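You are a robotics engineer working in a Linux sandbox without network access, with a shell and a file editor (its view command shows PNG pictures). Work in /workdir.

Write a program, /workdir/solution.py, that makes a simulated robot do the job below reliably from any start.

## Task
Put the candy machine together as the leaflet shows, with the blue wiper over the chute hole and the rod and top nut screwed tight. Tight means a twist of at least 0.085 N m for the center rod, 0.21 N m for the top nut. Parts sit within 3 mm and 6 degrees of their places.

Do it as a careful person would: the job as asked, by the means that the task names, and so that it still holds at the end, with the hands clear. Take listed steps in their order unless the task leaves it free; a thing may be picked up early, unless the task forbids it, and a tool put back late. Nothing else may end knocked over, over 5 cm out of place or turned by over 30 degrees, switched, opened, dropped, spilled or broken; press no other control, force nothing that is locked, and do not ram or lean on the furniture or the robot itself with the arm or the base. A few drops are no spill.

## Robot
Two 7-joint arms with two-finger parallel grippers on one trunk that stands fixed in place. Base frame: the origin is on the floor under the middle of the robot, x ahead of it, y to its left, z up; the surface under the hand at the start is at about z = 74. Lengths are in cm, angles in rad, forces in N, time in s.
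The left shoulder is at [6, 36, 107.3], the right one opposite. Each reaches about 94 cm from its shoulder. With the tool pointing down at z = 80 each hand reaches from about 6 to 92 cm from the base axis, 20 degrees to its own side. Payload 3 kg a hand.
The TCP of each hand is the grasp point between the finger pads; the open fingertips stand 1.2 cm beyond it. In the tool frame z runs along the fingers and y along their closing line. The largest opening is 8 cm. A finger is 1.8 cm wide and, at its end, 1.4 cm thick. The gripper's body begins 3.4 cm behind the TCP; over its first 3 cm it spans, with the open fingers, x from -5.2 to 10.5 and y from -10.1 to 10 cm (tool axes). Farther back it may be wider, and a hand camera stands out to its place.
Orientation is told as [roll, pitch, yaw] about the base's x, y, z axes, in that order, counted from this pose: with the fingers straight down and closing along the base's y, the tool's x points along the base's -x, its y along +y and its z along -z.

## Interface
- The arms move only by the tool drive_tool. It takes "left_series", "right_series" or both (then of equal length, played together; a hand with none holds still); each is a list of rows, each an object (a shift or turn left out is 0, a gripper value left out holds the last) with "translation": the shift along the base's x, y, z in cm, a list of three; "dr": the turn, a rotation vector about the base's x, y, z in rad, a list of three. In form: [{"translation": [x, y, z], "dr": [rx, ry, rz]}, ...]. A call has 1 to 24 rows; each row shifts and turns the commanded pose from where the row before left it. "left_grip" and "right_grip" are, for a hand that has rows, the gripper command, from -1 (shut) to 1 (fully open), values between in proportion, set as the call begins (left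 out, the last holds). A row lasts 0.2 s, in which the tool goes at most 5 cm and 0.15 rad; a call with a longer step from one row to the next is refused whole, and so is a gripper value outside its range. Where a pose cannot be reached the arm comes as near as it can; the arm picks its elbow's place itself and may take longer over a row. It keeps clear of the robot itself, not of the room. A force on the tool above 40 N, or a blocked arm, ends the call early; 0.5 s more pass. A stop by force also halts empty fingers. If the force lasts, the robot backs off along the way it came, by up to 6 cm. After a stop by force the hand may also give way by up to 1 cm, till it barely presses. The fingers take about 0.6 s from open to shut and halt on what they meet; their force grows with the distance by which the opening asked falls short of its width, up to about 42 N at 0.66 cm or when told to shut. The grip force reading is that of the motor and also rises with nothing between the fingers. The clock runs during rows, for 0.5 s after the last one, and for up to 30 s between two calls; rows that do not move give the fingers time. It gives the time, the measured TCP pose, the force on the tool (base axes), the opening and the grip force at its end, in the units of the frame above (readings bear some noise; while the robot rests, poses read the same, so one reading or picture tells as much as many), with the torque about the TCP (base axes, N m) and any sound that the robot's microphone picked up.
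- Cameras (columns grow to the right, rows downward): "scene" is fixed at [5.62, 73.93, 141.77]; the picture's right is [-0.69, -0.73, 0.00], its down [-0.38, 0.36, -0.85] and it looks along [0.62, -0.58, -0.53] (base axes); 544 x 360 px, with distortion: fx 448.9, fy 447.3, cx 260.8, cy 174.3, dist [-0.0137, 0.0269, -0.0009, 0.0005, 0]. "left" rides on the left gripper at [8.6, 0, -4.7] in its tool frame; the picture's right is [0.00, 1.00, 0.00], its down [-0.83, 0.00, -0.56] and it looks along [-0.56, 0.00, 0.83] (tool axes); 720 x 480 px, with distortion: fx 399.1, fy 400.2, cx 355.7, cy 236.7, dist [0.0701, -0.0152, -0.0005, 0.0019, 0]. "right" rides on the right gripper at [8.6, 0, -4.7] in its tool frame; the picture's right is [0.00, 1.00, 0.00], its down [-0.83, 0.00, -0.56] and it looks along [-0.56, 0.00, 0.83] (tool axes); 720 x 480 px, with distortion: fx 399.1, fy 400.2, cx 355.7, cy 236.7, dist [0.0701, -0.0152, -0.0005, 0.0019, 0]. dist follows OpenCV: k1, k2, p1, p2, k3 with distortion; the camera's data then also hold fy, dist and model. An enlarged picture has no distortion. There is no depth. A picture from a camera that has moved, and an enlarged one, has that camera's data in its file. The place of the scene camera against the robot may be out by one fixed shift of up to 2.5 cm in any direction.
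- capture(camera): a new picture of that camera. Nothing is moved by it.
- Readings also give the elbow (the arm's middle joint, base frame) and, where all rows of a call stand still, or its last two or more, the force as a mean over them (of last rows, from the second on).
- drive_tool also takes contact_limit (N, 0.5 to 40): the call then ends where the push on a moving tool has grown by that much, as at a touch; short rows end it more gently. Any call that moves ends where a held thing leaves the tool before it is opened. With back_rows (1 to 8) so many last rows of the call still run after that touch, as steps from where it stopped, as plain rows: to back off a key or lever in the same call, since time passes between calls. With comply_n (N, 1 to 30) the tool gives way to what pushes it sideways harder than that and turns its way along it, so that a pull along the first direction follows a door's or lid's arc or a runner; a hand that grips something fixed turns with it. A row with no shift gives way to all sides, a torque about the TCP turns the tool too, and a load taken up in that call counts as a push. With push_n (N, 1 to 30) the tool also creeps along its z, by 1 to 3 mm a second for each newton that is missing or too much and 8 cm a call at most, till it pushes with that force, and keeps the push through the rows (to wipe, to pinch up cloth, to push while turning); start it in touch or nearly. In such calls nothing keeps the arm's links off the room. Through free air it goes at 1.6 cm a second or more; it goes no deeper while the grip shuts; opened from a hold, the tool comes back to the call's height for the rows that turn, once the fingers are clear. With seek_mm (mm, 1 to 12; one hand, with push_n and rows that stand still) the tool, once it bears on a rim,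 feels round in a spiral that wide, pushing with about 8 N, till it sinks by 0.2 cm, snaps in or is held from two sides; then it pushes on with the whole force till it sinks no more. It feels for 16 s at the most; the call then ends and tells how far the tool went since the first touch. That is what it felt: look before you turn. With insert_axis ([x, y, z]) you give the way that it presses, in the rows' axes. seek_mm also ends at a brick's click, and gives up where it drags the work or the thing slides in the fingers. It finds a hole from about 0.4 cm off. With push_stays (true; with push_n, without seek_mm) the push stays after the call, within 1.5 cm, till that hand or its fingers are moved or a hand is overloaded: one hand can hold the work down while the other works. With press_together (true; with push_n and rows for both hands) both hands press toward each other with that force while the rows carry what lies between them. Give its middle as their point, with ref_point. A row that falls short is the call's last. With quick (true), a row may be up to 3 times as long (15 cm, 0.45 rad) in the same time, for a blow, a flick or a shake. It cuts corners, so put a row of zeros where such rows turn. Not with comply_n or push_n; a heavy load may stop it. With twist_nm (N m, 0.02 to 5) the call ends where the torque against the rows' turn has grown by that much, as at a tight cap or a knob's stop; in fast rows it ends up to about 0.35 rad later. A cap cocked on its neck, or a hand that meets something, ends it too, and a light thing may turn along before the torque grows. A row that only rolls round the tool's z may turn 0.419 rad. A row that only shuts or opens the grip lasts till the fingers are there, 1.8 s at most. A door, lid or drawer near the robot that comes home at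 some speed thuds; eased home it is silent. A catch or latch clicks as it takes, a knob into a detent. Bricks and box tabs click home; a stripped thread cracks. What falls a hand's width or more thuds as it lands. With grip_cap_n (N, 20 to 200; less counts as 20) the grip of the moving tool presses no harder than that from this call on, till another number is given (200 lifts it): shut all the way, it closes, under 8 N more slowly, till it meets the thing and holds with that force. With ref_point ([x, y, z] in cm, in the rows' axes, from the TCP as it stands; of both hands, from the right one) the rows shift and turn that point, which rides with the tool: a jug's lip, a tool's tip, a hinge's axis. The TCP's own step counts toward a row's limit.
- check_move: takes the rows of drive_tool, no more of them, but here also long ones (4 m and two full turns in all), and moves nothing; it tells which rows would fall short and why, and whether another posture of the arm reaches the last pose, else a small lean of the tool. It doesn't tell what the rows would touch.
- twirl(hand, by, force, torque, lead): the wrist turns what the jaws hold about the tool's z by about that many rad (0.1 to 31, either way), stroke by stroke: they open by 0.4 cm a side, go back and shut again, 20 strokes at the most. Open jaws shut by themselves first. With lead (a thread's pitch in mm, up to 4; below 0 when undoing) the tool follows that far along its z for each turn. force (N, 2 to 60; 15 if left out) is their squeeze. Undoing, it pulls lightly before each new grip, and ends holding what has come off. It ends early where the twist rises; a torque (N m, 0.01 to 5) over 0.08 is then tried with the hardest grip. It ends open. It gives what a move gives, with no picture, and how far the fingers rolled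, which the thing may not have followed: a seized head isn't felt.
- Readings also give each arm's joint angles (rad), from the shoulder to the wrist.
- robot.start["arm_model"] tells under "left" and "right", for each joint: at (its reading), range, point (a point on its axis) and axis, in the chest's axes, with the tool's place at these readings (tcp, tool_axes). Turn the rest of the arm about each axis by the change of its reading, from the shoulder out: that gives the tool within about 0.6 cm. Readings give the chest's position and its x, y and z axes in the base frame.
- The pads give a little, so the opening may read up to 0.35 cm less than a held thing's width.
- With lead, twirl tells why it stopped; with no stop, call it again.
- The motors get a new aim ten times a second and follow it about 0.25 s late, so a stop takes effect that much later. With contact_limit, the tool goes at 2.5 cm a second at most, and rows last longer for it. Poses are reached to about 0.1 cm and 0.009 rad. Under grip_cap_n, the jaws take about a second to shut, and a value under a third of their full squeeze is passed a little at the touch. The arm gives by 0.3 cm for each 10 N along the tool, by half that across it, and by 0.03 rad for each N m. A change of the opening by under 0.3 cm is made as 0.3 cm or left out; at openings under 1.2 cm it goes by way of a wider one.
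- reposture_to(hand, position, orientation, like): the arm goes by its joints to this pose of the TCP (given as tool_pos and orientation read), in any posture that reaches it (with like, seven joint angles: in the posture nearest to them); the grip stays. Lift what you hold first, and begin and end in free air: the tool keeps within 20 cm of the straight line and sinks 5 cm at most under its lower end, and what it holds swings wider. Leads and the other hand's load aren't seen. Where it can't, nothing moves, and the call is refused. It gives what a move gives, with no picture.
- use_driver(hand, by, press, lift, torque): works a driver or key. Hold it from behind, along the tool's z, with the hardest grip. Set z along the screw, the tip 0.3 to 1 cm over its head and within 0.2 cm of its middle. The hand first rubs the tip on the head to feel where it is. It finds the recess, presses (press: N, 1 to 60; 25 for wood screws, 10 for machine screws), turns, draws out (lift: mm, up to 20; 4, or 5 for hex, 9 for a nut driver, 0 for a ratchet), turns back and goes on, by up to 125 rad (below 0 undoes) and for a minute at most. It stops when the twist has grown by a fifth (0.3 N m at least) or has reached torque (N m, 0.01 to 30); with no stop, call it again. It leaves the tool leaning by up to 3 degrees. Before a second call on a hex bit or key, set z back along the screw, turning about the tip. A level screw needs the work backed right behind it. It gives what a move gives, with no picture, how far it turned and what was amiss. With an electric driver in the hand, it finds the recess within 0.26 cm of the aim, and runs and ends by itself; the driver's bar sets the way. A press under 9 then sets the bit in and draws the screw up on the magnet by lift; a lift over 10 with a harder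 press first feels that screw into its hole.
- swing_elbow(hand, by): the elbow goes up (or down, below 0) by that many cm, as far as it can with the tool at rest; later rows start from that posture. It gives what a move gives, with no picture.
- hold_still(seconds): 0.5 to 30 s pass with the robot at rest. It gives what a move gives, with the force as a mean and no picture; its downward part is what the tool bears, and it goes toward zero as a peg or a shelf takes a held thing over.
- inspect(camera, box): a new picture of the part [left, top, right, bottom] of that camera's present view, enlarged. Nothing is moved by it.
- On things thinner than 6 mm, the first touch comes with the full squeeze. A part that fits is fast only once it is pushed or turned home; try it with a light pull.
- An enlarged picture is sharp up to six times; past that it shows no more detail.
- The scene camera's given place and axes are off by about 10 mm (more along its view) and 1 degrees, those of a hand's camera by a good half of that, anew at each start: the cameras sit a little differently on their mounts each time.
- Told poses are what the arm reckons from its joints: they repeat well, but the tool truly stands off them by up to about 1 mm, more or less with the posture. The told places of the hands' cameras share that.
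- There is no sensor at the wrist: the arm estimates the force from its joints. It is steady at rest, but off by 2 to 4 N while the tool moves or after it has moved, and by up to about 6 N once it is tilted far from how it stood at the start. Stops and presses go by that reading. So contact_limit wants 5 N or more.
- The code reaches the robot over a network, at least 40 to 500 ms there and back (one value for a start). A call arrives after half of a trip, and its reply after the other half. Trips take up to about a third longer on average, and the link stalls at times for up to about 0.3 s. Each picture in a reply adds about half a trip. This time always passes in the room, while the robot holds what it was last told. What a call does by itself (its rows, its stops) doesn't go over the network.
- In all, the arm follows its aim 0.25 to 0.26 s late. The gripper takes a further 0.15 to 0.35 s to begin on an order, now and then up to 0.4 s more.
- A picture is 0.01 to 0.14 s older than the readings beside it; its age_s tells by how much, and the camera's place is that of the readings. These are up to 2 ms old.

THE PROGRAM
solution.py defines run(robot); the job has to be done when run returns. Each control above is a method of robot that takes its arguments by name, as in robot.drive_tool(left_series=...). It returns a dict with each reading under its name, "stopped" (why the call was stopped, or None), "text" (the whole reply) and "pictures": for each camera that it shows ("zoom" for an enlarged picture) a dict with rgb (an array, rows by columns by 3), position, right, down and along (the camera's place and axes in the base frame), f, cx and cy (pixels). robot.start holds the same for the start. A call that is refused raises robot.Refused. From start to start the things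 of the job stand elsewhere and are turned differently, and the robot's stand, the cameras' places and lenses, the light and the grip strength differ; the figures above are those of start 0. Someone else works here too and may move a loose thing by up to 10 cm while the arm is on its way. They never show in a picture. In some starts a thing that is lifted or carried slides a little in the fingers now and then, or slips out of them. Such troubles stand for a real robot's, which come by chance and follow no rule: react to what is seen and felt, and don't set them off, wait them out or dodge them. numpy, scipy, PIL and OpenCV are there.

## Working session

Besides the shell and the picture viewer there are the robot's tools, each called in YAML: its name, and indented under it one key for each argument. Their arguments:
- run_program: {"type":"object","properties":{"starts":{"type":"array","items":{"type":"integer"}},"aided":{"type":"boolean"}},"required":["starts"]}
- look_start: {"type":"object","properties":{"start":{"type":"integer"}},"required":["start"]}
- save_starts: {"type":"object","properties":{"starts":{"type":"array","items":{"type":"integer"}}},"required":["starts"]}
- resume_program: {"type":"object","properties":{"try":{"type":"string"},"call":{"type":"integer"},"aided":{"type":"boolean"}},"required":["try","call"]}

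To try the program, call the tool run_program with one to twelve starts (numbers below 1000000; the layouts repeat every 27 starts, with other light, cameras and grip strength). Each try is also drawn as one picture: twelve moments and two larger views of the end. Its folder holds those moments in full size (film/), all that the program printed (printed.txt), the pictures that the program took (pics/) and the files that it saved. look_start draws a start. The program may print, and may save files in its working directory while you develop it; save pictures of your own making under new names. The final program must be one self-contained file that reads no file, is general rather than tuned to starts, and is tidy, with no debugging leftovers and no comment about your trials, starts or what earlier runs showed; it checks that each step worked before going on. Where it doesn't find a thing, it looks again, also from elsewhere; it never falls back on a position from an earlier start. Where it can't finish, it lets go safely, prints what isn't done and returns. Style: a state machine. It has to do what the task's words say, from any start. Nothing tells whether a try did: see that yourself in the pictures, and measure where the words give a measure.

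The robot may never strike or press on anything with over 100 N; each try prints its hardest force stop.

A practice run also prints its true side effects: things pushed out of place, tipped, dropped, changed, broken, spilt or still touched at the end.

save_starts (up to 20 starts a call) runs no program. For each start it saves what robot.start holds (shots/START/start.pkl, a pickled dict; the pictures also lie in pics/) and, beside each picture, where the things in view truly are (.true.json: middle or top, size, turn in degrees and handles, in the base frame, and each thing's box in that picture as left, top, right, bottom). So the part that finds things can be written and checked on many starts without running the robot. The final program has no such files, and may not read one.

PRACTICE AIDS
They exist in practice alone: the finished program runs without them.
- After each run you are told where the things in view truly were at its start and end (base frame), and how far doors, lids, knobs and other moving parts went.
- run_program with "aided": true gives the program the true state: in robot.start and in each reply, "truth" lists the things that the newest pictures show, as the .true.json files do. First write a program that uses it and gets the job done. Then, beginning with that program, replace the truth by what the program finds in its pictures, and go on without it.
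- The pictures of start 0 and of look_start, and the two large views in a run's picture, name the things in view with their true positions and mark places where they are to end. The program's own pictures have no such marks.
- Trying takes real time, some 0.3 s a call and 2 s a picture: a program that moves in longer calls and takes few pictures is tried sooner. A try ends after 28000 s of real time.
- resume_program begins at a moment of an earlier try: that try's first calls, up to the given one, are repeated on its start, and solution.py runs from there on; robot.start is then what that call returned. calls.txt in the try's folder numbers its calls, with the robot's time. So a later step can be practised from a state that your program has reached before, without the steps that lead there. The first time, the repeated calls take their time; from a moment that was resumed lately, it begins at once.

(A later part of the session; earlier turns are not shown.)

```bash
cd /workdir; cat src/e_room.py src/f_plan.py
```

```text
# ---------------------------------------------------------------- the parts and the room that things take up

class Solid:
    """A box, or with two half sizes a cylinder or a ring, that tells how far points are from it."""
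    ring = 0.0

    def __init__(self, T, half, corners, rounding=0.0, ring=0.0):
        self.into, self.half, self.rounding, self.ring = inverse(T), np.array(half) - rounding, rounding, ring
        self.corners = apply(T, corners)

    def distance(self, points):
        local = abs(apply(self.into, points))
        if len(self.half) == 2:
            local = np.stack([abs(np.hypot(local[..., 0], local[..., 1]) - self.ring), local[..., 2]], -1)
        beyond = local - self.half
        return norm(np.maximum(beyond, 0), axis=-1) + np.minimum(beyond.max(-1), 0) - self.rounding


def drum(T, radius, z0, z1, rounding=0.0):
    half = (z1 - z0) / 2
    corners = [hoop(radius - rounding * (1 - np.cos(a)), side * (half - rounding * (1 - np.sin(a))), 0.5)
               for side in (-1, 1) for a in (0, 0.5, 1)]
    return Solid(T @ lift(z0 + half), (radius, half), np.concatenate(corners), rounding)


def tube(T, inner, outer, z0, z1):
    half = (z1 - z0) / 2
    return Solid(T @ lift(z0 + half), ((outer - inner) / 2, half), np.r_[hoop(outer, -half), hoop(outer, half)],
                 ring=(outer + inner) / 2)


def block(T, x0, x1, y0, y1, z0, z1):
    low, high = np.array([x0, y0, z0]), np.array([x1, y1, z1])
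    half = (high - low) / 2
    return Solid(T @ pose(low + half), half, half * list(itertools.product((-1, 1), repeat=3)))


def grid(x0, x1, y0, y1, z0, z1, spacing=1.4):
    """Points on the faces of a box."""
    axes = [np.linspace(a, b, int(np.ceil(abs(b - a) / spacing)) + 1) for a, b in ((x0, x1), (y0, y1), (z0, z1))]
    points = np.array(list(itertools.product(*axes)))
    return points[(np.isclose(points, [x0, y0, z0]) | np.isclose(points, [x1, y1, z1])).any(1)]


def hoop(radius, z, spacing=1.5):
    corners = polygon(radius, max(6, int(2 * np.pi * radius / spacing)))
    return np.c_[corners, np.full(len(corners), z)]


HAND_BODY = np.concatenate([
    grid(-2, 2, -9.8, 9.8, -3.4, -3.4), grid(-2.7, 2.7, -10.3, 10.3, -6.5, -6.5, 1.8),
    grid(-3.2, 3.2, -10.3, 10.3, -10.5, -10.5, 3.3), grid(-5.2, -3, -1.7, 1.7, -8, -4.1, 2.0),
    [(x, y, z) for x, z in ((9.6, -4.6), (10.9, -6.4), (8.7, -8), (7.3, -6), (5, -7.5)) for y in (-1.3, 1.3)],
    grid(-3.2, 3.2, -9, -9, -15, -11, 3.3),
    hoop(4.5, -11, 2.5), hoop(4.6, -16, 3), hoop(5.5, -21, 3), hoop(5.5, -27, 3)])


def finger_points(width):
    one = np.concatenate([grid(-0.87, 0.87, 0, 1.4, 1.22, 1.22, 0.9), grid(-1, 1, 1.5, 1.5, -0.5, -0.5),
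                          grid(-1.05, 1.05, 2.6, 2.6, -2.4, -2.4)]) + [0, width / 2, 0]
    return np.r_[one, one * [1, -1, 1]]


Patch = namedtuple('Patch', 'colour radius centre')
Grip = namedtuple('Grip', 'width z force')
Thread = namedtuple('Thread', 'length twist squeeze')
THREAD_PITCH = 0.1


@dataclass(eq=False)
class Part:
    """What is known of a part beforehand, and where it was last seen.

    patch: the spot of colour that it shows. drums: the room that it takes up.
    seat: its place in the machine's frame. turns: how many like positions it has
    in a full turn, 0 if it is round. stops: the heights at which it is held still
    and looked at on its way down. gate: the height at which its close fit begins.
    thread: how far it is screwed down, the twist (N m) that counts as tight, and a
    squeeze at which the pads slip safely above that. under: the grip for when it
    lies upside down.
    """
    name: str
    shape: Shape
    patch: Patch
    drums: list
    grip: Grip
    seat: np.ndarray
    turns: int
    stops: tuple
    gate: float
    thread: Thread = None
    under: Grip = None
    pose: np.ndarray = None
    placed: bool = False
    tight: bool = False

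    def done(self):
        return self.placed and (self.tight or not self.thread)

    def on_post(self):
        return self.seat[0, 3] == 0

    def upside_down(self):
        return lean_of(self.pose) > rad(120)

    def grip_now(self):
        return self.under if self.under and self.upside_down() else self.grip

    def solids(self):
        return [drum(self.pose, *size) for size in self.drums]

    def points(self):
        return np.concatenate([hoop(radius, z) for radius, z0, z1, *_ in self.drums
                               for z in np.linspace(max(z0, 0), z1, int((z1 - z0) / 3) + 2)])

    def middle(self):
        return apply(self.pose, self.shape.middle)

    def size(self):
        return max(2 * self.shape.radius, self.shape.height)


def list_parts():
    """The parts in the leaflet's order."""
    steel = (-0.18, 0.44, -0.05)
    return [
        Part('gear', gear_shape(), Patch((-0.16, 0.44, -1.5), 2.3, (0, 0, 0.9)), [(2.45, 0, 0.8), (1.3, 0, 2.8)],
             Grip(2.2, 3.1, 40), lift(7.0), 6, (17.0,), SQUARE_Z, under=Grip(4.9, -0.35, 30)),
        Part('wheel', wheel_shape(), Patch((-0.18, 0.45, 0.3), 4.3, (0, 0, 1.1)), [(4.4, 0, 1.1), (1.86, 0, 2.4)],
             Grip(3.7, 2.7, 40), lift(7.8), 6, (17.0,), 9.8),
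        Part('wiper', wiper_shape(), Patch((-0.82, 0.92, -0.47), 2.6, (2.2, 0, 0.4)), [(4.4, 0, 0.25), (1.3, 0, 1.7)],
             Grip(2.6, 1.9, 40), lift(10.2), 1, (17.0,), SQUARE_Z),
        Part('rod', rod_shape(), Patch(steel, 0.5, (0, 0, 9.3)), [(0.7, 0, 8.6), (0.3, 0, 10.9)],
             Grip(1.4, 7.9, 40), lift(SQUARE_Z), 0, (16.0,), POST_Z, Thread(0.6, 0.085, 200)),
        Part('globe', globe_shape(), Patch((-0.12, 0.23, 0.0), 6.3, (0, 0, 5)), [(6.6, -1.3, 10.1, 5.6), (2.7, 9, 11.15)],
             Grip(5.4, 11.3, 25), lift(LEDGE_Z), 0, (25.5, 12.5), RIM_Z),
        Part('lid', lid_shape(), Patch((0.84, 0.29, -1.0), 2.8, (0, 0, 1.3)), [(2.9, 0, 1.6)],
             Grip(5.8, 1.8, 25), lift(20.1), 0, (26.5,), 22.8, under=Grip(5.8, 0.25, 25)),
        Part('nut', nut_shape(), Patch(steel, 1.3, (0, 0, 1.4)), [(1.4, 0, 2.3)],
             Grip(2.8, 1.85, 40), lift(21.7), 0, (25.5,), 22.8, Thread(0.6, 0.21, 28), Grip(2.8, 0.35, 40)),
        Part('dish', dish_shape(), Patch(steel, 2.6, (0, 0, 1.7)), [(2.7, 0, 2.0)],
             Grip(5.4, 2.3, 20), pose([SEAT_X, 0, 0.95]), 0, (7.5,), 1.3, under=Grip(4.2, -0.5, 20))]


BOARD_Z = 0.9
AMPLE = 3.0


def carried(poses, points):
    return points @ np.swapaxes(poses[..., :3, :3], -1, -2) + poses[..., None, :3, 3]


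class Room:
    """Where the machine, the leaflet and the parts are."""

    def __init__(self):
        self.machine = self.frame = None
        self.leaflet = []
        self.parts = list_parts()
        self.extras = []
        self.bounds = (-25.0, 20.0, -56.0, 56.0)

    @property
    def table(self):
        return self.machine[2, 3]

    def part(self, name):
        return next(part for part in self.parts if part.name == name)

    def put_machine(self, T):
        """Notes where the base stands; what sits in it goes along."""
        for part in self.parts:
            if part.placed:
                part.pose = T @ inverse(self.machine) @ part.pose
        self.machine = T

    def seat_error(self, part):
        """How far a part is from its seat: aside, above, and in angle."""
        off = inverse(self.machine @ part.seat) @ part.pose
        twist = abs(wrap(bearing(off[:3, 0]), 2 * np.pi / part.turns)) if part.turns else 0.0
        return norm(off[:2, 3]), off[2, 3], max(lean_of(off), twist)

    def judge(self, part):
        """Notes whether a part is in its seat, or on its thread; the wheel's seat is turned as the gear is."""
        aside, above, angle = self.seat_error(part)
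        part.placed = aside < 0.28 and angle < rad(5) and above < (part.thread.length + 0.4 if part.thread else 0.25)
        part.tight = part.tight and part.placed and above < 0.2
        if part.placed and part.name == 'gear':
            wheel = self.part('wheel')
            wheel.seat = pose(wheel.seat[:3, 3]) @ spin(bearing((inverse(self.machine) @ part.pose)[:3, 0]))

    def before(self, part):
        """The room as it will be when all that comes before a part is in its seat."""
        room = copy.copy(self)
        count = self.parts.index(part)
        room.parts = [replace(other, pose=self.machine @ other.seat) for other in self.parts[:count]] + self.parts[count:]
        return room

    def put_leaflet(self, T, half_width):
        leaning = T @ pose(rotation=turn([0, -LEAFLET_LEAN, 0]))
        self.leaflet = [block(leaning, -1.5, 0.1, -half_width, half_width, 0, 30.3),
                        block(T, -15.5, -7, -half_width, half_width, 0, 12), block(T, -7, -3, -half_width, half_width, 0, 5)]

    def put_table(self, T):
        """Notes the frame in which the table's bounds are told; till the leaflet is seen, all behind the base counts as it."""
        self.frame = levelled(T)
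        self.put_leaflet(self.frame @ pose([-9, 0, 0]), 40)

    def solids(self, without=None):
        T = self.machine
        solids = [drum(T, 6.2, 0, 1.0), drum(T, 5.8, 0, FLOOR_Z), tube(T, 4.6, 5.8, 0, RIM_Z), drum(T, 0.5, 0, POST_Z),
                  block(T, 0, 12.8, -3.4, 3.4, 0, 1.3), block(T, 0, 6.45, -1.7, 1.7, 0, 5.5),
                  block(T, -2.2, 2.2, 0, 7.6, 2.7, 5.4), *self.leaflet, *self.extras]
        for part in self.parts:
            if part is not without and part.pose is not None:
                solids += part.solids()
        return solids

    def walls(self):
        """Whatever lies behind the table and beside it counts as a wall."""
        back, front, left, right = self.bounds
        return [block(self.frame, *ground, 0, 100) for ground in (
            (back - 40, back, left, right), (back, front, left - 40, left), (back, front, right, right + 40))]

    def clearance(self, poses, points, without=None, floor=BOARD_Z):
        """For each pose, how far the points that ride with it stay from everything."""
        world = carried(poses, points)
        least = np.minimum(world[..., 2].min(-1) - self.table - floor, AMPLE)
        centres, extent = world.mean(-2), norm(points - points.mean(0), axis=1).max()
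        for solid in self.solids(without) + self.walls():
            near = solid.distance(centres) < extent + AMPLE
            least[near] = np.minimum(least[near], solid.distance(world[near]).min(-1))
        return least

    def screens(self, without=None):
        """What may hide a thing from a camera."""
        return [(MACHINE, self.machine)] + [(part.shape, part.pose) for part in self.parts
                                            if part is not without and part.pose is not None]


# ---------------------------------------------------------------- planning

YAWS = rad(np.arange(0, 360, 15))
PITCHES = rad([-50, -40, -35, -30, -20, -10, 0, 10, 20, 30, 40, 50, 57])
STANDOFF = 6.0
RELEASE = 1.2
PINCH = 0.75
CARRY_Z = 13.5
STROKE_STEP = 0.14

Option = namedtuple('Option', 'cost hand tool detail', defaults=[None])


def ranked(options):
    return sorted((option for option in options if np.isfinite(option.cost)), key=lambda option: option.cost)


def penalty(value, least, enough):
    """Nothing from enough on, 1 at least, and endless below that."""
    return np.where(value < least, np.inf, (np.maximum(enough - value, 0) / (enough - least)) ** 2)


def backed_off(tools, distance=STANDOFF):
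    return tools @ lift(-distance)


def arm_cost(hand, poses, leeway=0.0):
    """Grows near the arm's limits, and as the wrist straightens, which makes the elbow wander."""
    return penalty(hand.ease(poses), 0.8 - leeway, 3.5) + (np.maximum(0.6 - hand.posture(poses)[1], 0) / 0.2) ** 2


def lane_cost(hand, room, tools, heights=(), without=None, floor=BOARD_Z, leeway=0.0):
    """The cost of tool poses that are come to along the fingers, and are also raised by the heights."""
    lane = np.array([*(backed_off(tools, share * STANDOFF) for share in (0, 0.5, 1)),
                     *(shifted(tools, height * UP) for height in heights)])
    cost = arm_cost(hand, lane, leeway).max(0)
    fair = np.isfinite(cost)
    cost[fair] += 2 * penalty(room.clearance(lane[:, fair], HAND_BODY, without, floor).min(0), 0.4 - leeway, 1.8)
    return cost


def opening_for(grip):
    return min(grip.width + 1.8, WIDEST)


def finger_room(room, part, tools):
    """How far the open fingers stay from the ground and from other things, and the hand's body from the part."""
    ground = np.clip(apply(part.pose, part.points())[:, 2].min() - room.table, 0, BOARD_Z)
    fingers = room.clearance(tools, finger_points(opening_for(part.grip_now())), part, ground - 0.2)
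    return np.min([fingers, *(solid.distance(carried(tools, HAND_BODY)).min(-1) for solid in part.solids())], 0)


def pick_cost(hand, room, part, tools):
    cost = lane_cost(hand, room, tools, (1.5,), part) + 0.1 * abs(hand.posture(tools)[2])
    fair = np.isfinite(cost)
    cost[fair] += penalty(finger_room(room, part, tools[fair]), 0.25, 0.5)
    return cost


def place_cost(hand, room, part, holds, leeway=0.0):
    """The cost of tool poses, given in the part's frame, with the part in its seat."""
    tools = room.machine @ part.seat @ holds
    rise = part.stops[0] - part.seat[2, 3] if part.on_post() else 1.0
    slant = np.arccos(-(tools @ NOMINAL_MOUNT)[..., 2, 2])
    cost = lane_cost(hand, room, tools, (rise / 2, rise), part, 0.0, leeway) + (np.maximum(slant - rad(40), 0) / rad(30)) ** 2
    if not part.on_post():
        lane = np.array([backed_off(tools, distance) for distance in (0, 1.5, 3)])
        cost += 2 * penalty(room.clearance(lane, finger_points(part.grip.width + RELEASE), part, 0.0).min(0), 0.4 - leeway, 1.2)
    return cost


def seatings(part):
    """The turns about its axis at which a part may be seated, as indices into YAWS."""
    return np.arange(0, len(YAWS), len(YAWS) // (part.turns or len(YAWS)))


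def misfit(part, yaws):
    """Endless where the fingers would close on the corners of the gear's hub."""
    return np.where((part.name == 'gear') & (abs(wrap(yaws, np.pi / 3)) > 0.01), np.inf, 0.0)


def plan_grasps(hands, room, part):
    """Grasps that suit both where the part lies and its seat, best first."""
    grasps = []
    for hand, higher in itertools.product(hands, (0.0, 0.3, 0.6)):
        if higher and (part.grip.z > 3 or any(grasp.cost < 3 * higher for grasp in grasps)):
            continue
        holds = np.array([[tool_pose(UP * (part.grip.z + higher), yaw, pitch) for pitch in PITCHES] for yaw in YAWS])
        seated = place_cost(hand, room, part, holds)
        cost = np.min([np.roll(seated, -k, 0) for k in seatings(part)], 0)
        cost += (PITCHES / rad(30)) ** 2 + 3 * higher + misfit(part, YAWS)[:, None]
        fair = np.isfinite(cost)
        tools = part.pose @ holds[fair]
        grasps += [Option(c, hand, tool) for c, tool in zip(cost[fair] + pick_cost(hand, room, part, tools), tools)]
    return ranked(grasps)


def plan_any_grasps(hands, room, part):
    """Grasps that only have to get a part out from where it lies, best first.

    A grasp is told by its yaw, pitch and roll and its shift from the usual place.
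    The likeliest ones are varied a few times over, to find a way into a tight spot.
    """
    grip = part.grip_now()
    core = part.pose @ lift(grip.z) @ pose(rotation=turn([np.pi * (grip is part.under), 0, 0])) @ lift(-PINCH)
    low, high = np.array([[-7, -0.7, -0.35, -0.5, -0.45, 0], [7, 0.7, 0.35, 0.5, 0.45, 0.6]])
    chance, grasps = np.random.default_rng(0), []
    for hand in hands:
        ways = chance.uniform(low, high, (2000, 6))
        ways[:500, 2:] = 0
        for width in (0.3, 0.2, 0.1, 0.05):
            if part.name == 'gear':
                ways[:, 0] -= wrap(ways[:, 0], np.pi / 3)
            tools = core @ np.array([tool_pose((0, 0, 0), yaw, pitch) @ pose(rotation=turn([roll, 0, 0])) @ pose((x, y, -PINCH - higher))
                                     for yaw, pitch, roll, x, y, higher in ways])
            awkward = ((ways[:, 1:] / [0.5, 0.2, 0.4, 0.5, 0.4]) ** 2).sum(1)
            bite = 0.9 - ways[:, 5] - grip.width / 2 * abs(ways[:, 2])
            lane = np.array([tools, backed_off(tools)])
            margin = np.min([hand.ease(lane).min(0) - 0.8, room.clearance(lane, HAND_BODY, part).min(0) - 0.4,
                             4 * (finger_room(room, part, tools) - 0.25), 4 * bite], 0)
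            best = np.argsort(0.03 * awkward - np.minimum(margin, 1))[:30]
            costs = awkward[best] + pick_cost(hand, room, part, tools[best]) + penalty(bite[best], 0, 0.3)
            grasps += [Option(cost, hand, tool) for cost, tool in zip(costs, tools[best])]
            ways = np.clip(np.repeat(ways[best], 20, 0) + width * chance.normal(size=(600, 6)) * np.minimum(high, 1), low, high)
    return ranked(grasps)


def plan_meetings(giver, taker, room):
    """Tool poses at which the giver offers its load in front of the trunk, best first; the detail is the taker's."""
    part = giver.load
    towards = bearing(taker.shoulder - giver.shoulder)
    closing = inverse(giver.hold)[:3, 1]
    places = np.array([pose((giver.shoulder + taker.shoulder) / 2 + [ahead, 0, -3], turn_onto(UP, heading(towards + slew)))
                       @ spin(roll) for ahead in (50, 44) for slew in rad([0, -15, 15]) for roll in YAWS])
    offers = places @ inverse(giver.hold)
    meetings = []
    for half_turn in (0, np.pi):
        takes = places @ tool_pose(UP * part.grip.z, bearing(closing) + half_turn)
        costs = sum(lane_cost(hand, room, tools, floor=4.0) + 0.2 * abs(hand.posture(tools)[2]) + 3 * tools[:, 0, 2] ** 2
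                    + 3 * tools[:, 2, 2] ** 2 for hand, tools in ((giver, offers), (taker, takes)))
        meetings += [Option(cost, giver, offer, take) for cost, offer, take in zip(costs, offers, takes)]
    return ranked(meetings)


def plan_rests(hand, room, spots):
    """Tool poses that stand the load upright on free spots, best first. Each spot comes with a cost."""
    part = hand.load
    rests = []
    for cost, spot in spots:
        places = np.array([pose(spot + BOARD_Z * UP) @ spin(yaw) for yaw in YAWS])
        room_round = room.before(part).clearance(places[:1], part.points() + AMPLE * UP, floor=-AMPLE)
        if min(room_round[0], room.clearance(places[:1], part.points(), floor=-AMPLE)[0]) < AMPLE:
            continue
        tools = hand.tool_for(places)
        costs = cost + lane_cost(hand, room.before(part), tools, (3,)) + lane_cost(hand, room, tools, (3,))
        rests.append(Option(costs.min(), hand, tools[costs.argmin()]))
    return ranked(rests)


def plan_strokes(hands, room, part):
    """Grasps from which a part on the post can be turned clockwise, best first; the detail is by how many steps."""
    strokes = []
    yaws = -np.arange(0, 4 * np.pi, STROKE_STEP)
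    axis = pose(apply(part.pose, part.grip.z * UP))
    for hand, pitch in itertools.product(hands, rad([0, -8, -16, -24])):
        tools = axis @ np.array([tool_pose((0, 0, 0), yaw, pitch) for yaw in yaws])
        costs = lane_cost(hand, room, tools, without=part)
        for steps in (24, 18, 13, 9):
            worst = np.lib.stride_tricks.sliding_window_view(costs, steps + 1).max(1)
            strokes.append(Option(worst.min() + (pitch / rad(12)) ** 2 + 48 / steps, hand, tools[worst.argmin()], steps))
    return ranked(strokes)


def plan_route(hand, room, target):
    """Legs of a way to the target that keeps clear of everything, or None."""
    start, points = hand.pose, hand.points()
    ends = np.array([start, target])
    lowest = carried(ends, points)[..., 2].min(1)
    far = norm((target - start)[:2, 3]) > 15
    needed = np.maximum(room.table + CARRY_Z - lowest, 0) * far
    end_clearance, end_ease = room.clearance(ends, points), hand.ease(ends)
    for rise, pull in sorted(itertools.product((None, 0, 4, 8, 12, 17, 23), (0, 5, 11, 20)),
                             key=lambda way: (-3 if way[0] is None else way[0]) + 1.5 * way[1]):
        heights = ends[:, 2, 3] + needed
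        if rise is not None:
            heights[:] = heights.max() + rise
        inward = unit((hand.shoulder - ends[:, :3, 3]) * [1, 1, 0])
        corners = [start, *shifted(ends, pull * inward + (heights - ends[:, 2, 3])[:, None] * UP), target]
        path = np.array([T for a, b in itertools.pairwise(corners) for T in hand.way(a, b, 1.5, 0.15)])
        gone = norm(path[:, None, :3, 3] - ends[:, :3, 3], axis=-1)
        if (hand.ease(path) < min(0.8, end_ease.min() - 0.1)).any():
            continue
        wanted = np.minimum((end_clearance - 0.25 + 0.15 * gone).min(1), 2.0)
        if (room.clearance(path, points) >= wanted).all():
            return corners[1:]
    return None


def plan_views(hands, room, point, distance, slant, unlike=(), part=None):
    """Tool poses whose camera looks at a point, best first; for a part, with nothing in the way.

    slant is the wanted angle of the sight from straight down; unlike holds camera
    places that the new one should differ from.
    """
    slants = rad(np.arange(0, 71, 10))
    found = []
    for hand in hands:
        tools = np.array([[tool_pose((0, 0, 0), yaw, CAMERA_SLANT - s) for s in slants] for yaw in YAWS])
        cameras = tools @ hand.mount
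        back = -cameras[..., :3, 2]
        tools = shifted(tools, point + distance * back - cameras[..., :3, 3])
        cost = 2 * arm_cost(hand, tools) + ((slants - slant) / rad(20)) ** 2
        cost += 0.25 * abs(hand.posture(tools)[2] - hand.posture(hand.pose)[2])
        cost += 0.01 * norm(tools[..., :3, 3] - hand.pose[:3, 3], axis=-1)
        for eye in unlike:
            cost += 3 * penalty(norm(back - unit(eye - point), axis=-1), 0.2, 0.7)
        fair = np.isfinite(cost)
        tools, back, cost = tools[fair], back[fair], cost[fair]
        cost += penalty(room.clearance(tools, hand.points(), floor=CARRY_Z - 2), 1.8, 3.0)
        if part is not None:
            sight = point + back[:, None] * np.linspace(3, distance, 14)[:, None]
            cost += 3 * penalty(np.min([solid.distance(sight).min(1) for solid in room.solids(part)], 0), 0, 2.5)
        found += [Option(c, hand, tool) for c, tool in zip(cost, tools)]
    return ranked(found)
```

```bash
cd /workdir; cat src/g_find.py src/h_crew.py
```

```text
# ---------------------------------------------------------------- finding things by their colour

CELL = 0.25


class Chart:
    """A level grid in some frame, onto which views are laid as if all lay at one height."""

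    def __init__(self, frame, x0, x1, y0, y1):
        self.frame = frame
        x, y = np.meshgrid(np.arange(x0, x1, CELL), np.arange(y0, y1, CELL), indexing='ij')
        self.cells = np.stack([x, y, 0 * x], -1)

    def laid(self, view, layer, height):
        """A layer of the view's size as it lies on the grid."""
        pixels = view.project(apply(self.frame @ lift(height), self.cells)).astype(np.float32)
        return cv2.remap(layer.astype(np.float32), pixels, None, cv2.INTER_LINEAR)


def ring_mean(values, inner, outer):
    reach = int(outer / CELL) + 1
    distance = CELL * np.hypot(*np.mgrid[-reach:reach + 1, -reach:reach + 1])
    kernel = ((distance >= inner) & (distance <= outer)).astype(np.float32)
    return cv2.filter2D(values, -1, kernel / kernel.sum(), borderType=cv2.BORDER_CONSTANT)


def machine_guesses(view, table):
    """Poses of the machine that the red in a view suggests."""
    chart = Chart(lift(table), 15, 105, -85, 85)
    red = np.clip((view.tones[..., 0] - 0.3) / 0.3, 0, 1) * view.free()
    layers = [chart.laid(view, red, z) for z in (0.6, 4.5, 9)]
    score = sum(ring_mean(layer, 0, 5.6) for layer in layers) / 3
    if score.max() < 0.5:
        return []
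    centre = chart.cells.reshape(-1, 3)[score.argmax()] + table * UP
    tongue = ring_mean(layers[0], 0, 3.0)
    yaws = bearing(view.eye - centre) + rad(np.arange(-110, 111, 2))
    cells = np.round(((centre + SEAT_X * np.array([heading(yaw) for yaw in yaws])) - chart.cells[0, 0]) / CELL)
    red = tongue[tuple(np.clip(cells[:, :2].astype(int), 0, np.array(tongue.shape) - 1).T)]
    return [pose(centre) @ spin(yaws[np.convolve(red, np.hanning(15), 'same').argmax()])]


def unlike_wood(view):
    return ((view.tones / [0.08, 0.13, 0.5]) ** 2).sum(-1)


def tinted(view, colour):
    """For each pixel, how much more it is like a colour than like wood."""
    colour = np.array(colour)
    off = (((view.tones - colour) / (0.25 * abs(colour) + [0.1, 0.1, 0.4])) ** 2).sum(-1)
    return 1 / (1 + np.exp(np.minimum(off - np.minimum(unlike_wood(view), 7), 30)))


def table_bounds(room, views):
    """How far the table is seen to reach from the machine: back, front, left and right."""
    chart = Chart(room.frame, -45, 45, -90, 90)
    frees = [view.free(solid.corners for solid in room.solids()) for view in views]
    seen = sum(chart.laid(view, free, 0) for view, free in zip(views, frees))
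    blueness = sum(chart.laid(view, free * view.tones[..., 1], 0) for view, free in zip(views, frees))
    blueness = np.where(seen > 0.5, blueness / np.maximum(seen, 0.5), np.nan)
    x, y = chart.cells[:, 0, 0], chart.cells[0, :, 1]
    bounds = []
    for places, lines in ((x, blueness[:, abs(y) < 50]), (y, blueness[abs(x) < 18].T)):
        profile = np.array([np.nanpercentile(line, 20) if np.isfinite(line).sum() > 20 else 9 for line in lines])
        for outward in (-1, 1):
            before = np.maximum(np.roll(profile, 4 * outward), np.median(profile[abs(places) < 20]))
            edges = (profile > before + 0.09) & (outward * places > 16)
            bounds.append(outward * float(abs(places[edges]).min(initial=places[-1])))
    return tuple(bounds)


def patches(room, views, part, radius, height, count=4):
    """Scores and places, best first, of patches of the part's colour and size on the table."""
    chart = Chart(room.frame, *room.bounds)
    hulls = [solid.corners for solid in room.solids(part)]
    low, high = np.reshape(room.bounds, (2, 2)).T
    total, weight = 0.0, 0.25
    for view in views:
        ground = apply(inverse(room.frame), view.at_height(np.mgrid[:view.size[0], :view.size[1]].T, room.table))
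        free = view.free(hulls) * ((ground[..., :2] > low + 0.5) & (ground[..., :2] < high - 0.5)).all(-1)
        tint = tinted(view, part.patch.colour)
        layers = (tint * free, np.maximum(tint, 0.7 * (unlike_wood(view) > 7)) * free, free)
        tint, alien, free = (chart.laid(view, layer, height) for layer in layers)
        seen = ring_mean(free, 0, radius)
        score = ring_mean(tint, 0, radius) / np.maximum(seen, 0.3)
        for inner, outer, share in ((radius + 0.5, radius + 1.7, 0.7), (radius + 1.7, radius + 5, 0.2)):
            score -= share * ring_mean(alien, inner, outer) / np.maximum(ring_mean(free, inner, outer), 0.3)
        total, weight = total + seen * score, weight + seen
    score, found = total / weight, []
    while len(found) < count and score.max() > 0.1:
        best = chart.cells.reshape(-1, 3)[score.argmax()]
        found.append((float(score.max()), apply(room.frame, best + height * UP)))
        score[norm(chart.cells - best, axis=-1) < radius + 2] = 0
    return found


def plain_spots(room, views, radius):
    """Places on the table, each with a cost that grows where its colour is uneven, as on a board's edge."""
    chart = Chart(room.frame, *room.bounds)
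    frees = [view.free() for view in views]
    seen = sum(chart.laid(view, free, BOARD_Z / 2) for view, free in zip(views, frees))
    tones = sum(chart.laid(view, free[..., None] * view.tones / [0.03, 0.03, 0.08], BOARD_Z / 2)
                for view, free in zip(views, frees)) / np.maximum(seen, 0.5)[..., None]
    uneven = (ring_mean(tones ** 2, 0, radius) - ring_mean(tones, 0, radius) ** 2).sum(-1)
    cost = np.where(ring_mean(seen.clip(max=1), 0, radius + 4) > 0.97, uneven, np.inf)
    cost[chart.cells[..., 0] < -3] = np.inf
    cells, cost = chart.cells[::12, ::12].reshape(-1, 3), cost[::12, ::12].ravel()
    return [(cost[i], apply(room.frame, cells[i])) for i in cost.argsort()[:80] if np.isfinite(cost[i])]


def resting(room, part, point, rotation):
    """The pose of a part that lies so turned with its patch over a point."""
    T = pose(rotation=rotation)
    shift = point - apply(T, part.patch.centre)
    shift[2] = room.table + BOARD_Z / 2 - apply(T, part.points())[:, 2].min()
    return pose(shift) @ T


def likely_yaws(part):
    """The turns about its axis at which to try a part's shape, and the spread round each."""
    yaws = np.arange(12) * np.pi / 6 if part.turns == 1 else [0.0]
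    return yaws, np.pi / len(yaws) / part.turns if part.turns else 0.001


def settled(shape, fit, views):
    """A fit with the support that it has when each view may be a little off by itself."""
    fit = refine(shape, fit.pose, views, (0.15, 0.08))
    alone = [refine(shape, fit.pose, [view], (0.2, 0.12, 0.08), (0.1, 0.1, 0.1, 0.01, 0.01, 0.01)) for view in views]
    return Fit(fit.pose, max(fit.support, np.mean([each.support for each in alone])))


def recognise(room, part, point, views):
    """The best fit of a part round a patch: lying flat or leaning, upright or upside down."""
    yaws, between = likely_yaws(part)
    leans = [0.32 * heading(a) for a in np.arange(7) * 2 * np.pi / 7]
    fits = []
    for flip, tilts in itertools.product((0, np.pi), ([0 * UP], leans)):
        guesses = [resting(room, part, point, turn(tilt) @ turn(UP * yaw) @ turn([flip, 0, 0]))
                   for tilt in tilts for yaw in yaws]
        fits.append(settled(part.shape, search_among(part.shape, guesses, views, (1.0, 1.0, 0.6, 0.16, 0.16, between)), views))
        if fits[-1].support > 0.85 and part.name != 'nut':
            break
    return best_fit(fits)


def recognise_at_seat(room, part, views):
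    """The best fit of a part that is in its seat or caught above it."""
    yaws, between = likely_yaws(part)
    guesses = [room.machine @ part.seat @ lift(height) @ spin(yaw) for height in (0.3, 1.5, 2.7, 3.9, 5.1) for yaw in yaws]
    return settled(part.shape, search_among(part.shape, guesses, views, (0.7, 0.7, 0.7, 0.2, 0.2, between)), views)


# ---------------------------------------------------------------- moving and looking about

TABLE_GUESS = 74.0
RECOGNISED = 0.58


class Crew:
    """Both hands in the room: takes them from place to place and lets them look."""

    def __init__(self, robot):
        self.robot = robot
        self.hands = [Hand(robot, 'left'), Hand(robot, 'right')]
        self.room = Room()
        self.overview = []

    def other(self, hand):
        return self.hands[hand is self.hands[0]]

    def free_hands(self):
        return [hand for hand in self.hands if not hand.load]

    def home(self, hand, yaw=rad(25)):
        side = np.sign(hand.shoulder[1])
        return tool_pose(hand.shoulder + [35, -2 * side, 5], -side * yaw, 0.2)

    def park(self, hand):
        if norm((hand.pose - self.home(hand))[:3, 3]) > 1 and not self.go(hand, self.home(hand)):
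            raise Trouble(f'no way leads the {hand.side} hand home')

    def go(self, hand, target):
        """Takes a hand to a pose by a free way; tells whether there was one."""
        corners = [target] if self.room.machine is None else plan_route(hand, self.room, target)
        if corners is None or not hand.can_follow(corners):
            return False
        stopped = hand.follow(corners)
        if stopped:
            raise Trouble(f'the {hand.side} hand was stopped on its way: {stopped}')
        if hand.elbow_swing() > rad(20) and hand.posture(target)[1] > 0.5:
            hand.own_move('swing_elbow', by=20)
            hand.move(target)
        return True

    def go_to_best(self, options):
        """Goes to the first of the planned tool poses that can be reached, with the other hand out of the way."""
        for option in options[:12]:
            self.park(self.other(option.hand))
            if self.go(option.hand, option.tool):
                return option
        raise Trouble('no way leads to the next place')

    def face(self, point, distance, slant, unlike=(), part=None):
        """Brings a camera to look at a point, that of an empty hand if it can, and gives its hand."""
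        wishes = self.room, point, distance, slant, unlike, part
        return self.go_to_best(plan_views(self.free_hands(), *wishes) or plan_views(self.hands, *wishes)).hand

    def look_at_machine(self, hand, point, size):
        """An enlarged view round a point of the machine's frame, with the parts and the load that may hide it."""
        load = [(hand.load.shape, hand.held_pose())] if hand.load else []
        return hand.look(apply(self.room.machine, point), size, self.room.screens()[1:] + load)

    def put_machine(self, T):
        self.room.put_machine(levelled(T))
        if not self.overview:
            self.room.put_table(T)

    def find_machine(self):
        """Looks for the base where it last stood, then all round."""
        known = self.room.machine
        if known is not None and self.measure_machine(known):
            return
        for yaw, hand in itertools.product(rad([25, -15, 60, -50]), self.free_hands()):
            if self.go(hand, self.home(hand, yaw)):
                if any(self.measure_machine(guess) for guess in machine_guesses(hand.look(), TABLE_GUESS)):
                    return
        raise Trouble('the base is nowhere to be seen')

    def measure_machine(self, guess):
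        """Looks closely at what may be the base; tells whether it was."""
        room, known = self.room, self.room.machine
        if known is None:
            self.put_machine(guess)
        hand = self.face(apply(guess, [2, 0, 6]), 42, rad(30))
        places = machine_guesses(hand.look(), TABLE_GUESS)
        places += [pose(place[:3, 3], guess[:3, :3]) for place in places]
        fits, views = [], []
        for place in [*places, guess] if known is None else [guess, *places]:
            self.put_machine(place)
            views.append(self.look_at_machine(hand, [2, 0, 6], 24))
            fits.append(search(MACHINE, place, views[-1:], (2, 2, 2 if known is None else 0.3, 0.02, 0.02, 0.2), 8000, grain=1.5))
            if fits[-1].support > 0.55:
                break
        fit, view = max(zip(fits, views), key=lambda pair: pair[0].support)
        if fit.support > 0.35:
            self.put_machine(fit.pose)
            hand = self.face(apply(fit.pose, [2, 0, 7]), 34 if room.part('rod').placed else 24, rad(30), [view.eye])
            fit = refine(MACHINE, room.machine, [view, self.look_at_machine(hand, [2, 0, 7], 20)], (0.5, 0.3, 0.15, 0.08),
                         (2, 2, 2, 0.002, 0.002, 0.2))
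        if fit.support > 0.42:
            self.put_machine(fit.pose)
        elif known is None:
            room.machine = None
        else:
            self.put_machine(known)
        return fit.support > 0.42

    def wide_view(self, point, unlike=()):
        return self.face(point, 38, rad(20), unlike).look(screens=self.room.screens()[:1])

    def sweep(self, sides=(38, 15, -15, -38), ahead=3.0):
        """Wide views of the table at these places beside the machine."""
        return [self.wide_view(apply(self.room.frame, [ahead, side, 0])) for side in sides]

    def survey(self):
        """Finds the leaflet, the table's bounds and, as far as they show, the parts."""
        room = self.room
        views = self.sweep()
        fit = search(leaflet_shape(), room.frame @ pose([-10.5, 0, 0]), views, (2, 15, 0.1, 0.002, 0.002, 0.1), 8000,
                     grain=2.5, axes=room.frame[:3, :3])
        if fit.support > 0.45:
            room.put_leaflet(levelled(shifted(fit.pose, (room.table - fit.pose[2, 3]) * UP)), LEAFLET_HALF + 0.3)
        room.bounds = table_bounds(room, views)
        self.overview = views
        for name in ('globe', 'lid', 'dish', 'wheel', 'wiper', 'gear', 'rod', 'nut'):
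            self.find_part(room.part(name), views)
        if room.part('rod').pose is not None:
            room.extras = [drum(room.part('rod').pose, 0.4, 0, 1.5)]

    def close_views(self, part, point, margin=3.5):
        """Enlarged views of a place from two sides."""
        views = []
        for _ in range(2):
            hand = self.face(point, 22 + part.size(), rad(30), [view.eye for view in views], part)
            views.append(hand.look(point, part.size() + margin, self.room.screens(part)))
        return views

    def find_part(self, part, wide_views):
        """Looks closely at the likely patches; tells whether one of them was the part."""
        part.pose = None
        for _, point in patches(self.room, wide_views, part, part.patch.radius, part.patch.centre[2] + 0.7):
            middle = apply(resting(self.room, part, point, np.eye(3)), part.shape.middle)
            fit = recognise(self.room, part, point, self.close_views(part, middle))
            if fit.support > RECOGNISED:
                part.pose = fit.pose
                return True
        return False

    def find_at_seat(self, part):
        middle = apply(self.room.machine @ part.seat, part.shape.middle + 1.5 * UP)
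        fit = recognise_at_seat(self.room, part, self.close_views(part, middle, 7))
        part.pose = fit.pose if fit.support > RECOGNISED else None
        return part.pose is not None

    def find_again(self, part, last_seen):
        """Looks for a part round where it was, then all over the table, then from other places."""
        if last_seen is not None:
            if norm((last_seen - self.room.machine[:3, 3])[:2]) < 12 and self.find_at_seat(part):
                return
            point = last_seen * [1, 1, 0] + self.room.table * UP
            views = [self.wide_view(point)]
            views.append(self.wide_view(point, [views[0].eye]))
            if self.find_part(part, views):
                return
        if not (self.find_part(part, self.sweep()) or self.find_part(part, self.sweep((-45, -25, 0, 25, 45), -6))):
            raise Trouble(f'the {part.name} is nowhere to be seen')
```

```bash
cd /workdir; cat src/i_work.py src/j_job.py
```

```text
# ---------------------------------------------------------------- handling the parts

TOUCH = 7.0
TWIST_LIMIT = 0.4
SPARE_TRAVEL = 0.3


class Worker(Crew):
    """Picks parts up, fits them and screws them down."""

    def reach_round(self, part, grasps):
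        """Brings open fingers round a part by the best grasp that can be reached, and gives that grasp."""
        if not grasps:
            raise Trouble(f'no grasp suits the {part.name}')
        for hand in self.hands:
            if any(grasp.hand is hand for grasp in grasps[:12]):
                hand.set_width(opening_for(part.grip_now()))
        grasp = self.go_to_best([grasp._replace(tool=backed_off(grasp.tool)) for grasp in grasps])
        hand, tool = grasp.hand, backed_off(grasp.tool, -STANDOFF)
        view = hand.look(part.middle(), part.size() + 2, self.room.screens(part))
        fit = refine(part.shape, part.pose, [view], spread=(0.1, 0.1, 0.05, 0.02, 0.02, 0.05))
        if fit.support < 0.5:
            raise Trouble(f'the {part.name} is no longer where it was')
        tool[:3, 3] = apply(fit.pose @ inverse(part.pose), tool[:3, 3])
        part.pose = fit.pose
        if hand.glide(tool, np.zeros(3), contact_limit=TOUCH) and norm((hand.measured - tool)[:3, 3]) > 0.5:
            raise Trouble(f'the hand touched something on its way to the {part.name}')
        return grasp

    def clasp(self, hand, part, grip):
        hand.set_width(0, grip_cap_n=grip.force)
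        if abs(hand.width - grip.width + 0.1) > 0.4:
            raise Trouble(f'the fingers missed the {part.name}')

    def pick(self, part, grasps):
        hand = self.reach_round(part, grasps).hand
        self.clasp(hand, part, part.grip_now())
        hand.take(part, part.pose)
        self.lift_clear(hand)
        self.sight_load(hand)
        return hand

    def lift_clear(self, hand):
        """Lifts the load off the table, or off the post if it is round that."""
        part = hand.load
        x, y, z = apply(inverse(self.room.machine), hand.held_pose()[:3, 3])
        if np.hypot(x, y) < 5:
            hand.shift(max(part.stops[0] - z, 0) * UP, 0.5, contact_limit=15)
        else:
            hand.shift((2.5 if part.name == 'rod' else 1.5) * UP, 0.3, contact_limit=15)
            hand.move(shifted(backed_off(hand.pose, 3), UP), 1.0)

    def sight_load(self, hand):
        """Finds how the part sits in the fingers; it is taken to have slid only where the picture clearly says so."""
        part, held, axes = hand.load, hand.held_pose(), hand.measured[:3, :3]
        views = [hand.look(apply(held, part.shape.middle), part.size() + 1.5)]
        fit = refine(part.shape, held, views, (0.12, 0.08, 0.05), (0.1, 0.04, 0.1, 0.005, 0.01, 0.015), axes)
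        fit = unless_better(fit, search(part.shape, held, views, (0.4, 0.04, 0.4, 0.02, 0.15, 0.05), 1500, grain=0.5, axes=axes))
        if fit.support < 0.7:
            fit = unless_better(fit, search(part.shape, held, views, (1.2, 0.2, 1.2, 0.3, 0.5, 0.2), 12000, grain=0.7, axes=axes))
        if fit.support < 0.45:
            raise Trouble(f'the {part.name} is not in the fingers as it should be')
        hand.hold = inverse(hand.measured) @ fit.pose

    def sight_machine(self, hand, part):
        """Measures the machine anew round a part's close fit from where the hand is, so that the camera's errors cancel."""
        room = self.room
        views = [self.look_at_machine(hand, [2, 0, 7], 20),
                 self.look_at_machine(hand, [part.seat[0, 3], 0, part.gate - 0.7], 2 * part.shape.radius + 3)]
        shapes = [MACHINE, FITTED_ROD if part.gate > POST_Z else MACHINE]
        rough = search(MACHINE, room.machine, views[:1], (1.5, 1.5, 0.05, 0.002, 0.002, 0.15), 4000)
        fit = unless_better(*(refine(shapes, T, views, (0.3, 0.15, 0.08, 0.05), (0.3, 0.3, 0.1, 0.002, 0.002, 0.02))
                              for T in (room.machine, rough.pose)))
        if fit.support < 0.4:
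            raise Trouble('the base is no longer where it was')
        room.put_machine(levelled(fit.pose, part.gate))

    def tool_over(self, hand, seat, height):
        """The tool's pose with its load at a height over a seat; beside the post it comes in along the fingers."""
        part = hand.load
        upright = height if part.on_post() else min(height, part.gate + 0.3)
        tool = hand.tool_for(self.room.machine @ lift(upright - seat[2, 3]) @ seat)
        return backed_off(tool, (height - upright) / max(-tool[2, 2], 0.5))

    def carry(self, hand):
        """Takes the load over its seat, and gives the seat as turned for that."""
        part = hand.load
        turnings = np.array([spin(yaw) for yaw in YAWS[seatings(part)]])
        costs = place_cost(hand, self.room, part, turnings @ inverse(hand.hold), leeway=0.35)
        return self.go_to_best(ranked(Option(cost, hand, self.tool_over(hand, seat, part.stops[0]), seat)
                                      for cost, seat in zip(costs, part.seat @ turnings))).detail

    def aim(self, hand, seat, height):
        """Holds the load at a height over its seat and measures both."""
        if hand.move(self.tool_over(hand, seat, height), 0.5, contact_limit=TOUCH):
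            raise Trouble(f'the {hand.load.name} touched something over its seat')
        self.sight_load(hand)
        self.sight_machine(hand, hand.load)

    def lower(self, hand, seat):
        """Lowers the load into its seat, or onto its thread; tells whether it got there."""
        part = hand.load
        end = seat[2, 3] + (part.thread.length if part.thread else 0)

        def gap():
            return hand.held_pose()[2, 3] - self.room.table - end

        stopped = hand.glide(self.tool_over(hand, seat, part.gate + 0.3), hand.hold[:3, 3], contact_limit=TOUCH)
        if stopped and gap() > part.gate - end + 0.4:
            return False
        stopped = stopped or hand.shift(-min(0.7, gap() - 0.1) * UP, 0.1, contact_limit=TOUCH)
        for _ in range(3):
            if not stopped and gap() > 0.4:
                stopped = hand.shift(-(gap() - 0.2) * UP, 0.3, contact_limit=TOUCH)
            if not stopped:
                hand.shift(-(gap() + 0.6) * UP, 0.05, contact_limit=TOUCH)
            before = gap()
            if before < 0.2:
                return True
            hand.feel_in()
            stopped = None
            if gap() > before - 0.15:
                break
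        return gap() < 0.2

    def let_go(self, hand):
        hand.release()
        hand.set_width(min(hand.width + RELEASE, WIDEST))
        hand.back_off(STANDOFF)

    def pass_over(self, giver):
        """Hands a load that is held from below to the other hand, and gives that hand."""
        taker, part = self.other(giver), giver.load
        taker.set_width(opening_for(part.grip))
        self.park(giver)
        meeting = self.go_to_best(plan_meetings(giver, taker, self.room))
        planned = meeting.tool @ giver.hold
        self.sight_load(giver)
        tool = giver.held_pose() @ inverse(planned) @ meeting.detail
        if not self.go(taker, backed_off(tool)) or taker.glide(tool, np.zeros(3), contact_limit=TOUCH):
            raise Trouble(f'the {taker.side} hand did not get round the {part.name}')
        self.clasp(taker, part, part.grip)
        place = giver.held_pose()
        self.let_go(giver)
        taker.take(part, place)
        self.sight_load(taker)
        return taker

    def set_down(self, hand):
        """Stands the load on a free spot of the table."""
        part = hand.load
        rests = plan_rests(hand, self.room, plain_spots(self.room, self.overview, part.shape.radius + 1.5))
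        self.go_to_best([rest._replace(tool=shifted(rest.tool, 3 * UP)) for rest in rests])
        hand.shift(-2.6 * UP, 0.4, contact_limit=TOUCH) or hand.shift(-2.2 * UP, 0.1, contact_limit=TOUCH)
        self.let_go(hand)

    def stroke(self, hand, part, path, **options):
        """Grips a part, turns it along a path and lets go. Gives the twist that letting go took off the wrist."""
        self.clasp(hand, part, part.grip._replace(force=part.thread.squeeze))
        hand.drive(path[1:], **options)
        wound = hand.torque[2]
        hand.set_width(part.grip.width + 1.0)
        return wound - hand.torque[2]

    def screw(self, part):
        """Turns a part down its thread stroke by stroke, then tries its twist with short strokes. Gives the hand."""
        plan = self.reach_round(part, plan_strokes(self.hands, self.room, part))
        hand, start = plan.hand, plan.hand.pose
        angles = STROKE_STEP * np.arange(plan.detail + 1)
        level = np.array([pose(start[:3, 3], turn(-angle * UP) @ start[:3, :3]) for angle in angles])
        travel = np.clip(self.room.seat_error(part)[1], 0, part.thread.length)
        lead, turned = THREAD_PITCH / (2 * np.pi), 0.0
        while not part.tight and turned * lead < travel + SPARE_TRAVEL:
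            sunk = np.minimum((turned + angles) * lead, travel)
            self.stroke(hand, part, shifted(level, -sunk[:, None] * UP), twist_nm=TWIST_LIMIT)
            steps = norm(turn_of(level @ inverse(hand.pose)), axis=1).argmin()
            path = shifted(level, -sunk[steps] * UP)
            hand.drive(path[steps::-1])
            turned += max(angles[steps], 1.5)
            if turned * lead > travel - 0.05 or steps < plan.detail:
                twists = sorted(self.stroke(hand, part, path[k:k + 2]) for k in range(4))
                hand.drive(path[3::-1])
                part.tight = twists[-2] >= part.thread.twist
        hand.back_off(STANDOFF)
        part.pose = shifted(part.pose, -travel * UP)
        return hand

    def sight_seated(self, hand, part):
        """Measures where a part has ended in the machine."""
        self.sight_machine(hand, part)
        views = [hand.look(part.middle(), part.size() + 2, self.room.screens(part))]
        fit = unless_better(refine(part.shape, part.pose, views, spread=(0.2, 0.2, 0.3, 0.05, 0.05, 0.1)),
                            search(part.shape, part.pose, views, (0.3, 0.3, 0.6, 0.05, 0.05, 0.1), grain=0.6), 0.03)
        if fit.support < 0.45:
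            raise Trouble(f'the {part.name} is not seen in its seat')
        part.pose = fit.pose

    def withdraw(self, hand):
        """Takes a hand away from whatever it was at, with its load if it still has one."""
        hand.pose = hand.measured
        if hand.elbow_swing() > rad(25):
            hand.own_move('swing_elbow', by=20)
        if hand.load:
            hand.set_width(0)
            self.lift_clear(hand)
        elif self.room.machine is not None and self.room.clearance(hand.pose[None], hand.points())[0] < AMPLE:
            hand.set_width(min(hand.width + 1.5, WIDEST))
            hand.back_off(STANDOFF, contact_limit=2 * TOUCH)


# ---------------------------------------------------------------- the job

TRIES = 6


class State(Enum):
    PREPARE = auto()
    SURVEY = auto()
    CHOOSE = auto()
    FIND = auto()
    BRING_OUT = auto()
    SET_DOWN = auto()
    PICK = auto()
    FIT = auto()
    SCREW = auto()
    CHECK = auto()
    RECOVER = auto()
    FINISH = auto()
    END = auto()


class Job:
    """The state machine. Each state is a method that does one step, checks it and gives the next state."""

    def __init__(self, robot):
        self.robot = robot
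        self.worker = Worker(robot)
        self.room = self.worker.room
        self.part = self.hand = self.last_seen = None
        self.failures = Counter()

    def run(self, state=State.PREPARE):
        while state is not State.END:
            try:
                state = getattr(self, state.name.lower())()
            except (Trouble, self.robot.Refused) as trouble:
                print(f'{state.name.lower()}: {trouble}')
                self.failures[self.part] += 1
                state = State.RECOVER if self.failures[self.part] <= TRIES else State.FINISH

    def prepare(self):
        worker = self.worker
        for hand in worker.hands:
            hand.move(shifted(hand.pose, max(worker.home(hand)[2, 3] - 2 - hand.pose[2, 3], 0) * UP))
            hand.move(worker.home(hand))
            if hand.calibrate() < 0.5:
                raise Trouble(f'the {hand.side} camera does not show its fingers')
            hand.set_width(WIDEST)
        return State.SURVEY

    def survey(self):
        self.worker.find_machine()
        self.worker.survey()
        return State.CHOOSE

    def shut_in(self, part):
        """Whether no grasp will suit a part when its turn comes."""
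        return (part.pose is not None and self.failures[part] < 2
                and not plan_grasps(self.worker.hands, self.room.before(part), part))

    def choose(self):
        waiting = [part for part in self.room.parts if not part.done()]
        if not waiting:
            return State.FINISH
        part = self.part = waiting[0]
        if part.pose is None:
            return State.FIND
        if part.placed:
            return State.SCREW
        if part.name == 'globe':
            for later in filter(self.shut_in, waiting[1:]):
                self.part = later
                return State.BRING_OUT
        return State.PICK

    def find(self):
        self.worker.find_again(self.part, self.last_seen)
        self.room.judge(self.part)
        self.last_seen = None
        return State.CHOOSE

    def bring_out(self):
        """Gets a part out of a place or a pose from which it cannot go straight to its seat."""
        worker, part = self.worker, self.part
        from_below = part.grip_now() is part.under
        self.hand = worker.pick(part, plan_any_grasps(worker.hands, self.room, part))
        if from_below:
            self.hand = worker.pass_over(self.hand)
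        return State.SET_DOWN

    def set_down(self):
        worker, part = self.worker, self.part
        worker.set_down(self.hand)
        middle = part.middle()
        fit = recognise(self.room, part, apply(part.pose, part.patch.centre), worker.close_views(part, middle))
        if fit.support < RECOGNISED:
            raise Trouble(f'the {part.name} is not where it was set down')
        part.pose = fit.pose
        return State.CHOOSE

    def pick(self):
        grasps = plan_grasps(self.worker.hands, self.room, self.part)
        if not grasps:
            return State.BRING_OUT
        self.hand = self.worker.pick(self.part, grasps)
        return State.FIT

    def fit(self):
        worker, hand, part = self.worker, self.hand, self.part
        seat = worker.carry(hand)
        for height in part.stops:
            worker.aim(hand, seat, height)
        if not worker.lower(hand, seat):
            raise Trouble(f'the {part.name} does not go down into its seat')
        worker.let_go(hand)
        return State.CHECK

    def screw(self):
        self.hand = self.worker.screw(self.part)
        if not self.part.tight:
            raise Trouble(f'the {self.part.name} does not get tight')
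        return State.CHECK

    def check(self):
        part, tight = self.part, self.part.tight
        self.worker.sight_seated(self.hand, part)
        self.room.judge(part)
        if not part.placed or tight and not part.tight:
            aside, above, angle = self.room.seat_error(part)
            raise Trouble(f'the {part.name} is {aside:.2f} cm beside its seat, {above:.2f} cm above it '
                          f'and {np.degrees(angle):.0f} degrees off')
        return State.CHOOSE

    def recover(self):
        """Backs off, finds the base again and takes up the step anew."""
        worker, part = self.worker, self.part
        for hand in worker.hands:
            worker.withdraw(hand)
        if part is None:
            return State.SURVEY if all(hand.mount is not NOMINAL_MOUNT for hand in worker.hands) else State.PREPARE
        if part.pose is not None:
            self.last_seen, part.pose, part.placed = part.middle(), None, False
        worker.find_machine()
        self.hand = next((hand for hand in worker.hands if hand.load), None)
        if self.hand is None:
            return State.FIND
        due = all(other.done() for other in self.room.parts[:self.room.parts.index(part)])
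        return State.FIT if due and self.failures[part] % 2 and self.hand.hold[2, 2] < -0.5 else State.SET_DOWN

    def finish(self):
        """Puts down what is still held, takes the hands away and tells what is not done."""
        worker = self.worker
        for step in (worker.withdraw, lambda hand: hand.load and worker.set_down(hand), worker.park):
            for hand in worker.hands:
                try:
                    step(hand)
                except (Trouble, self.robot.Refused) as trouble:
                    print(f'finish: {trouble}')
        for part in self.room.parts:
            if not part.done():
                print(f'not done: the {part.name} is not {"screwed tight" if part.placed else "in its place"}')
        return State.END


def run(robot):
    Job(robot).run()
```

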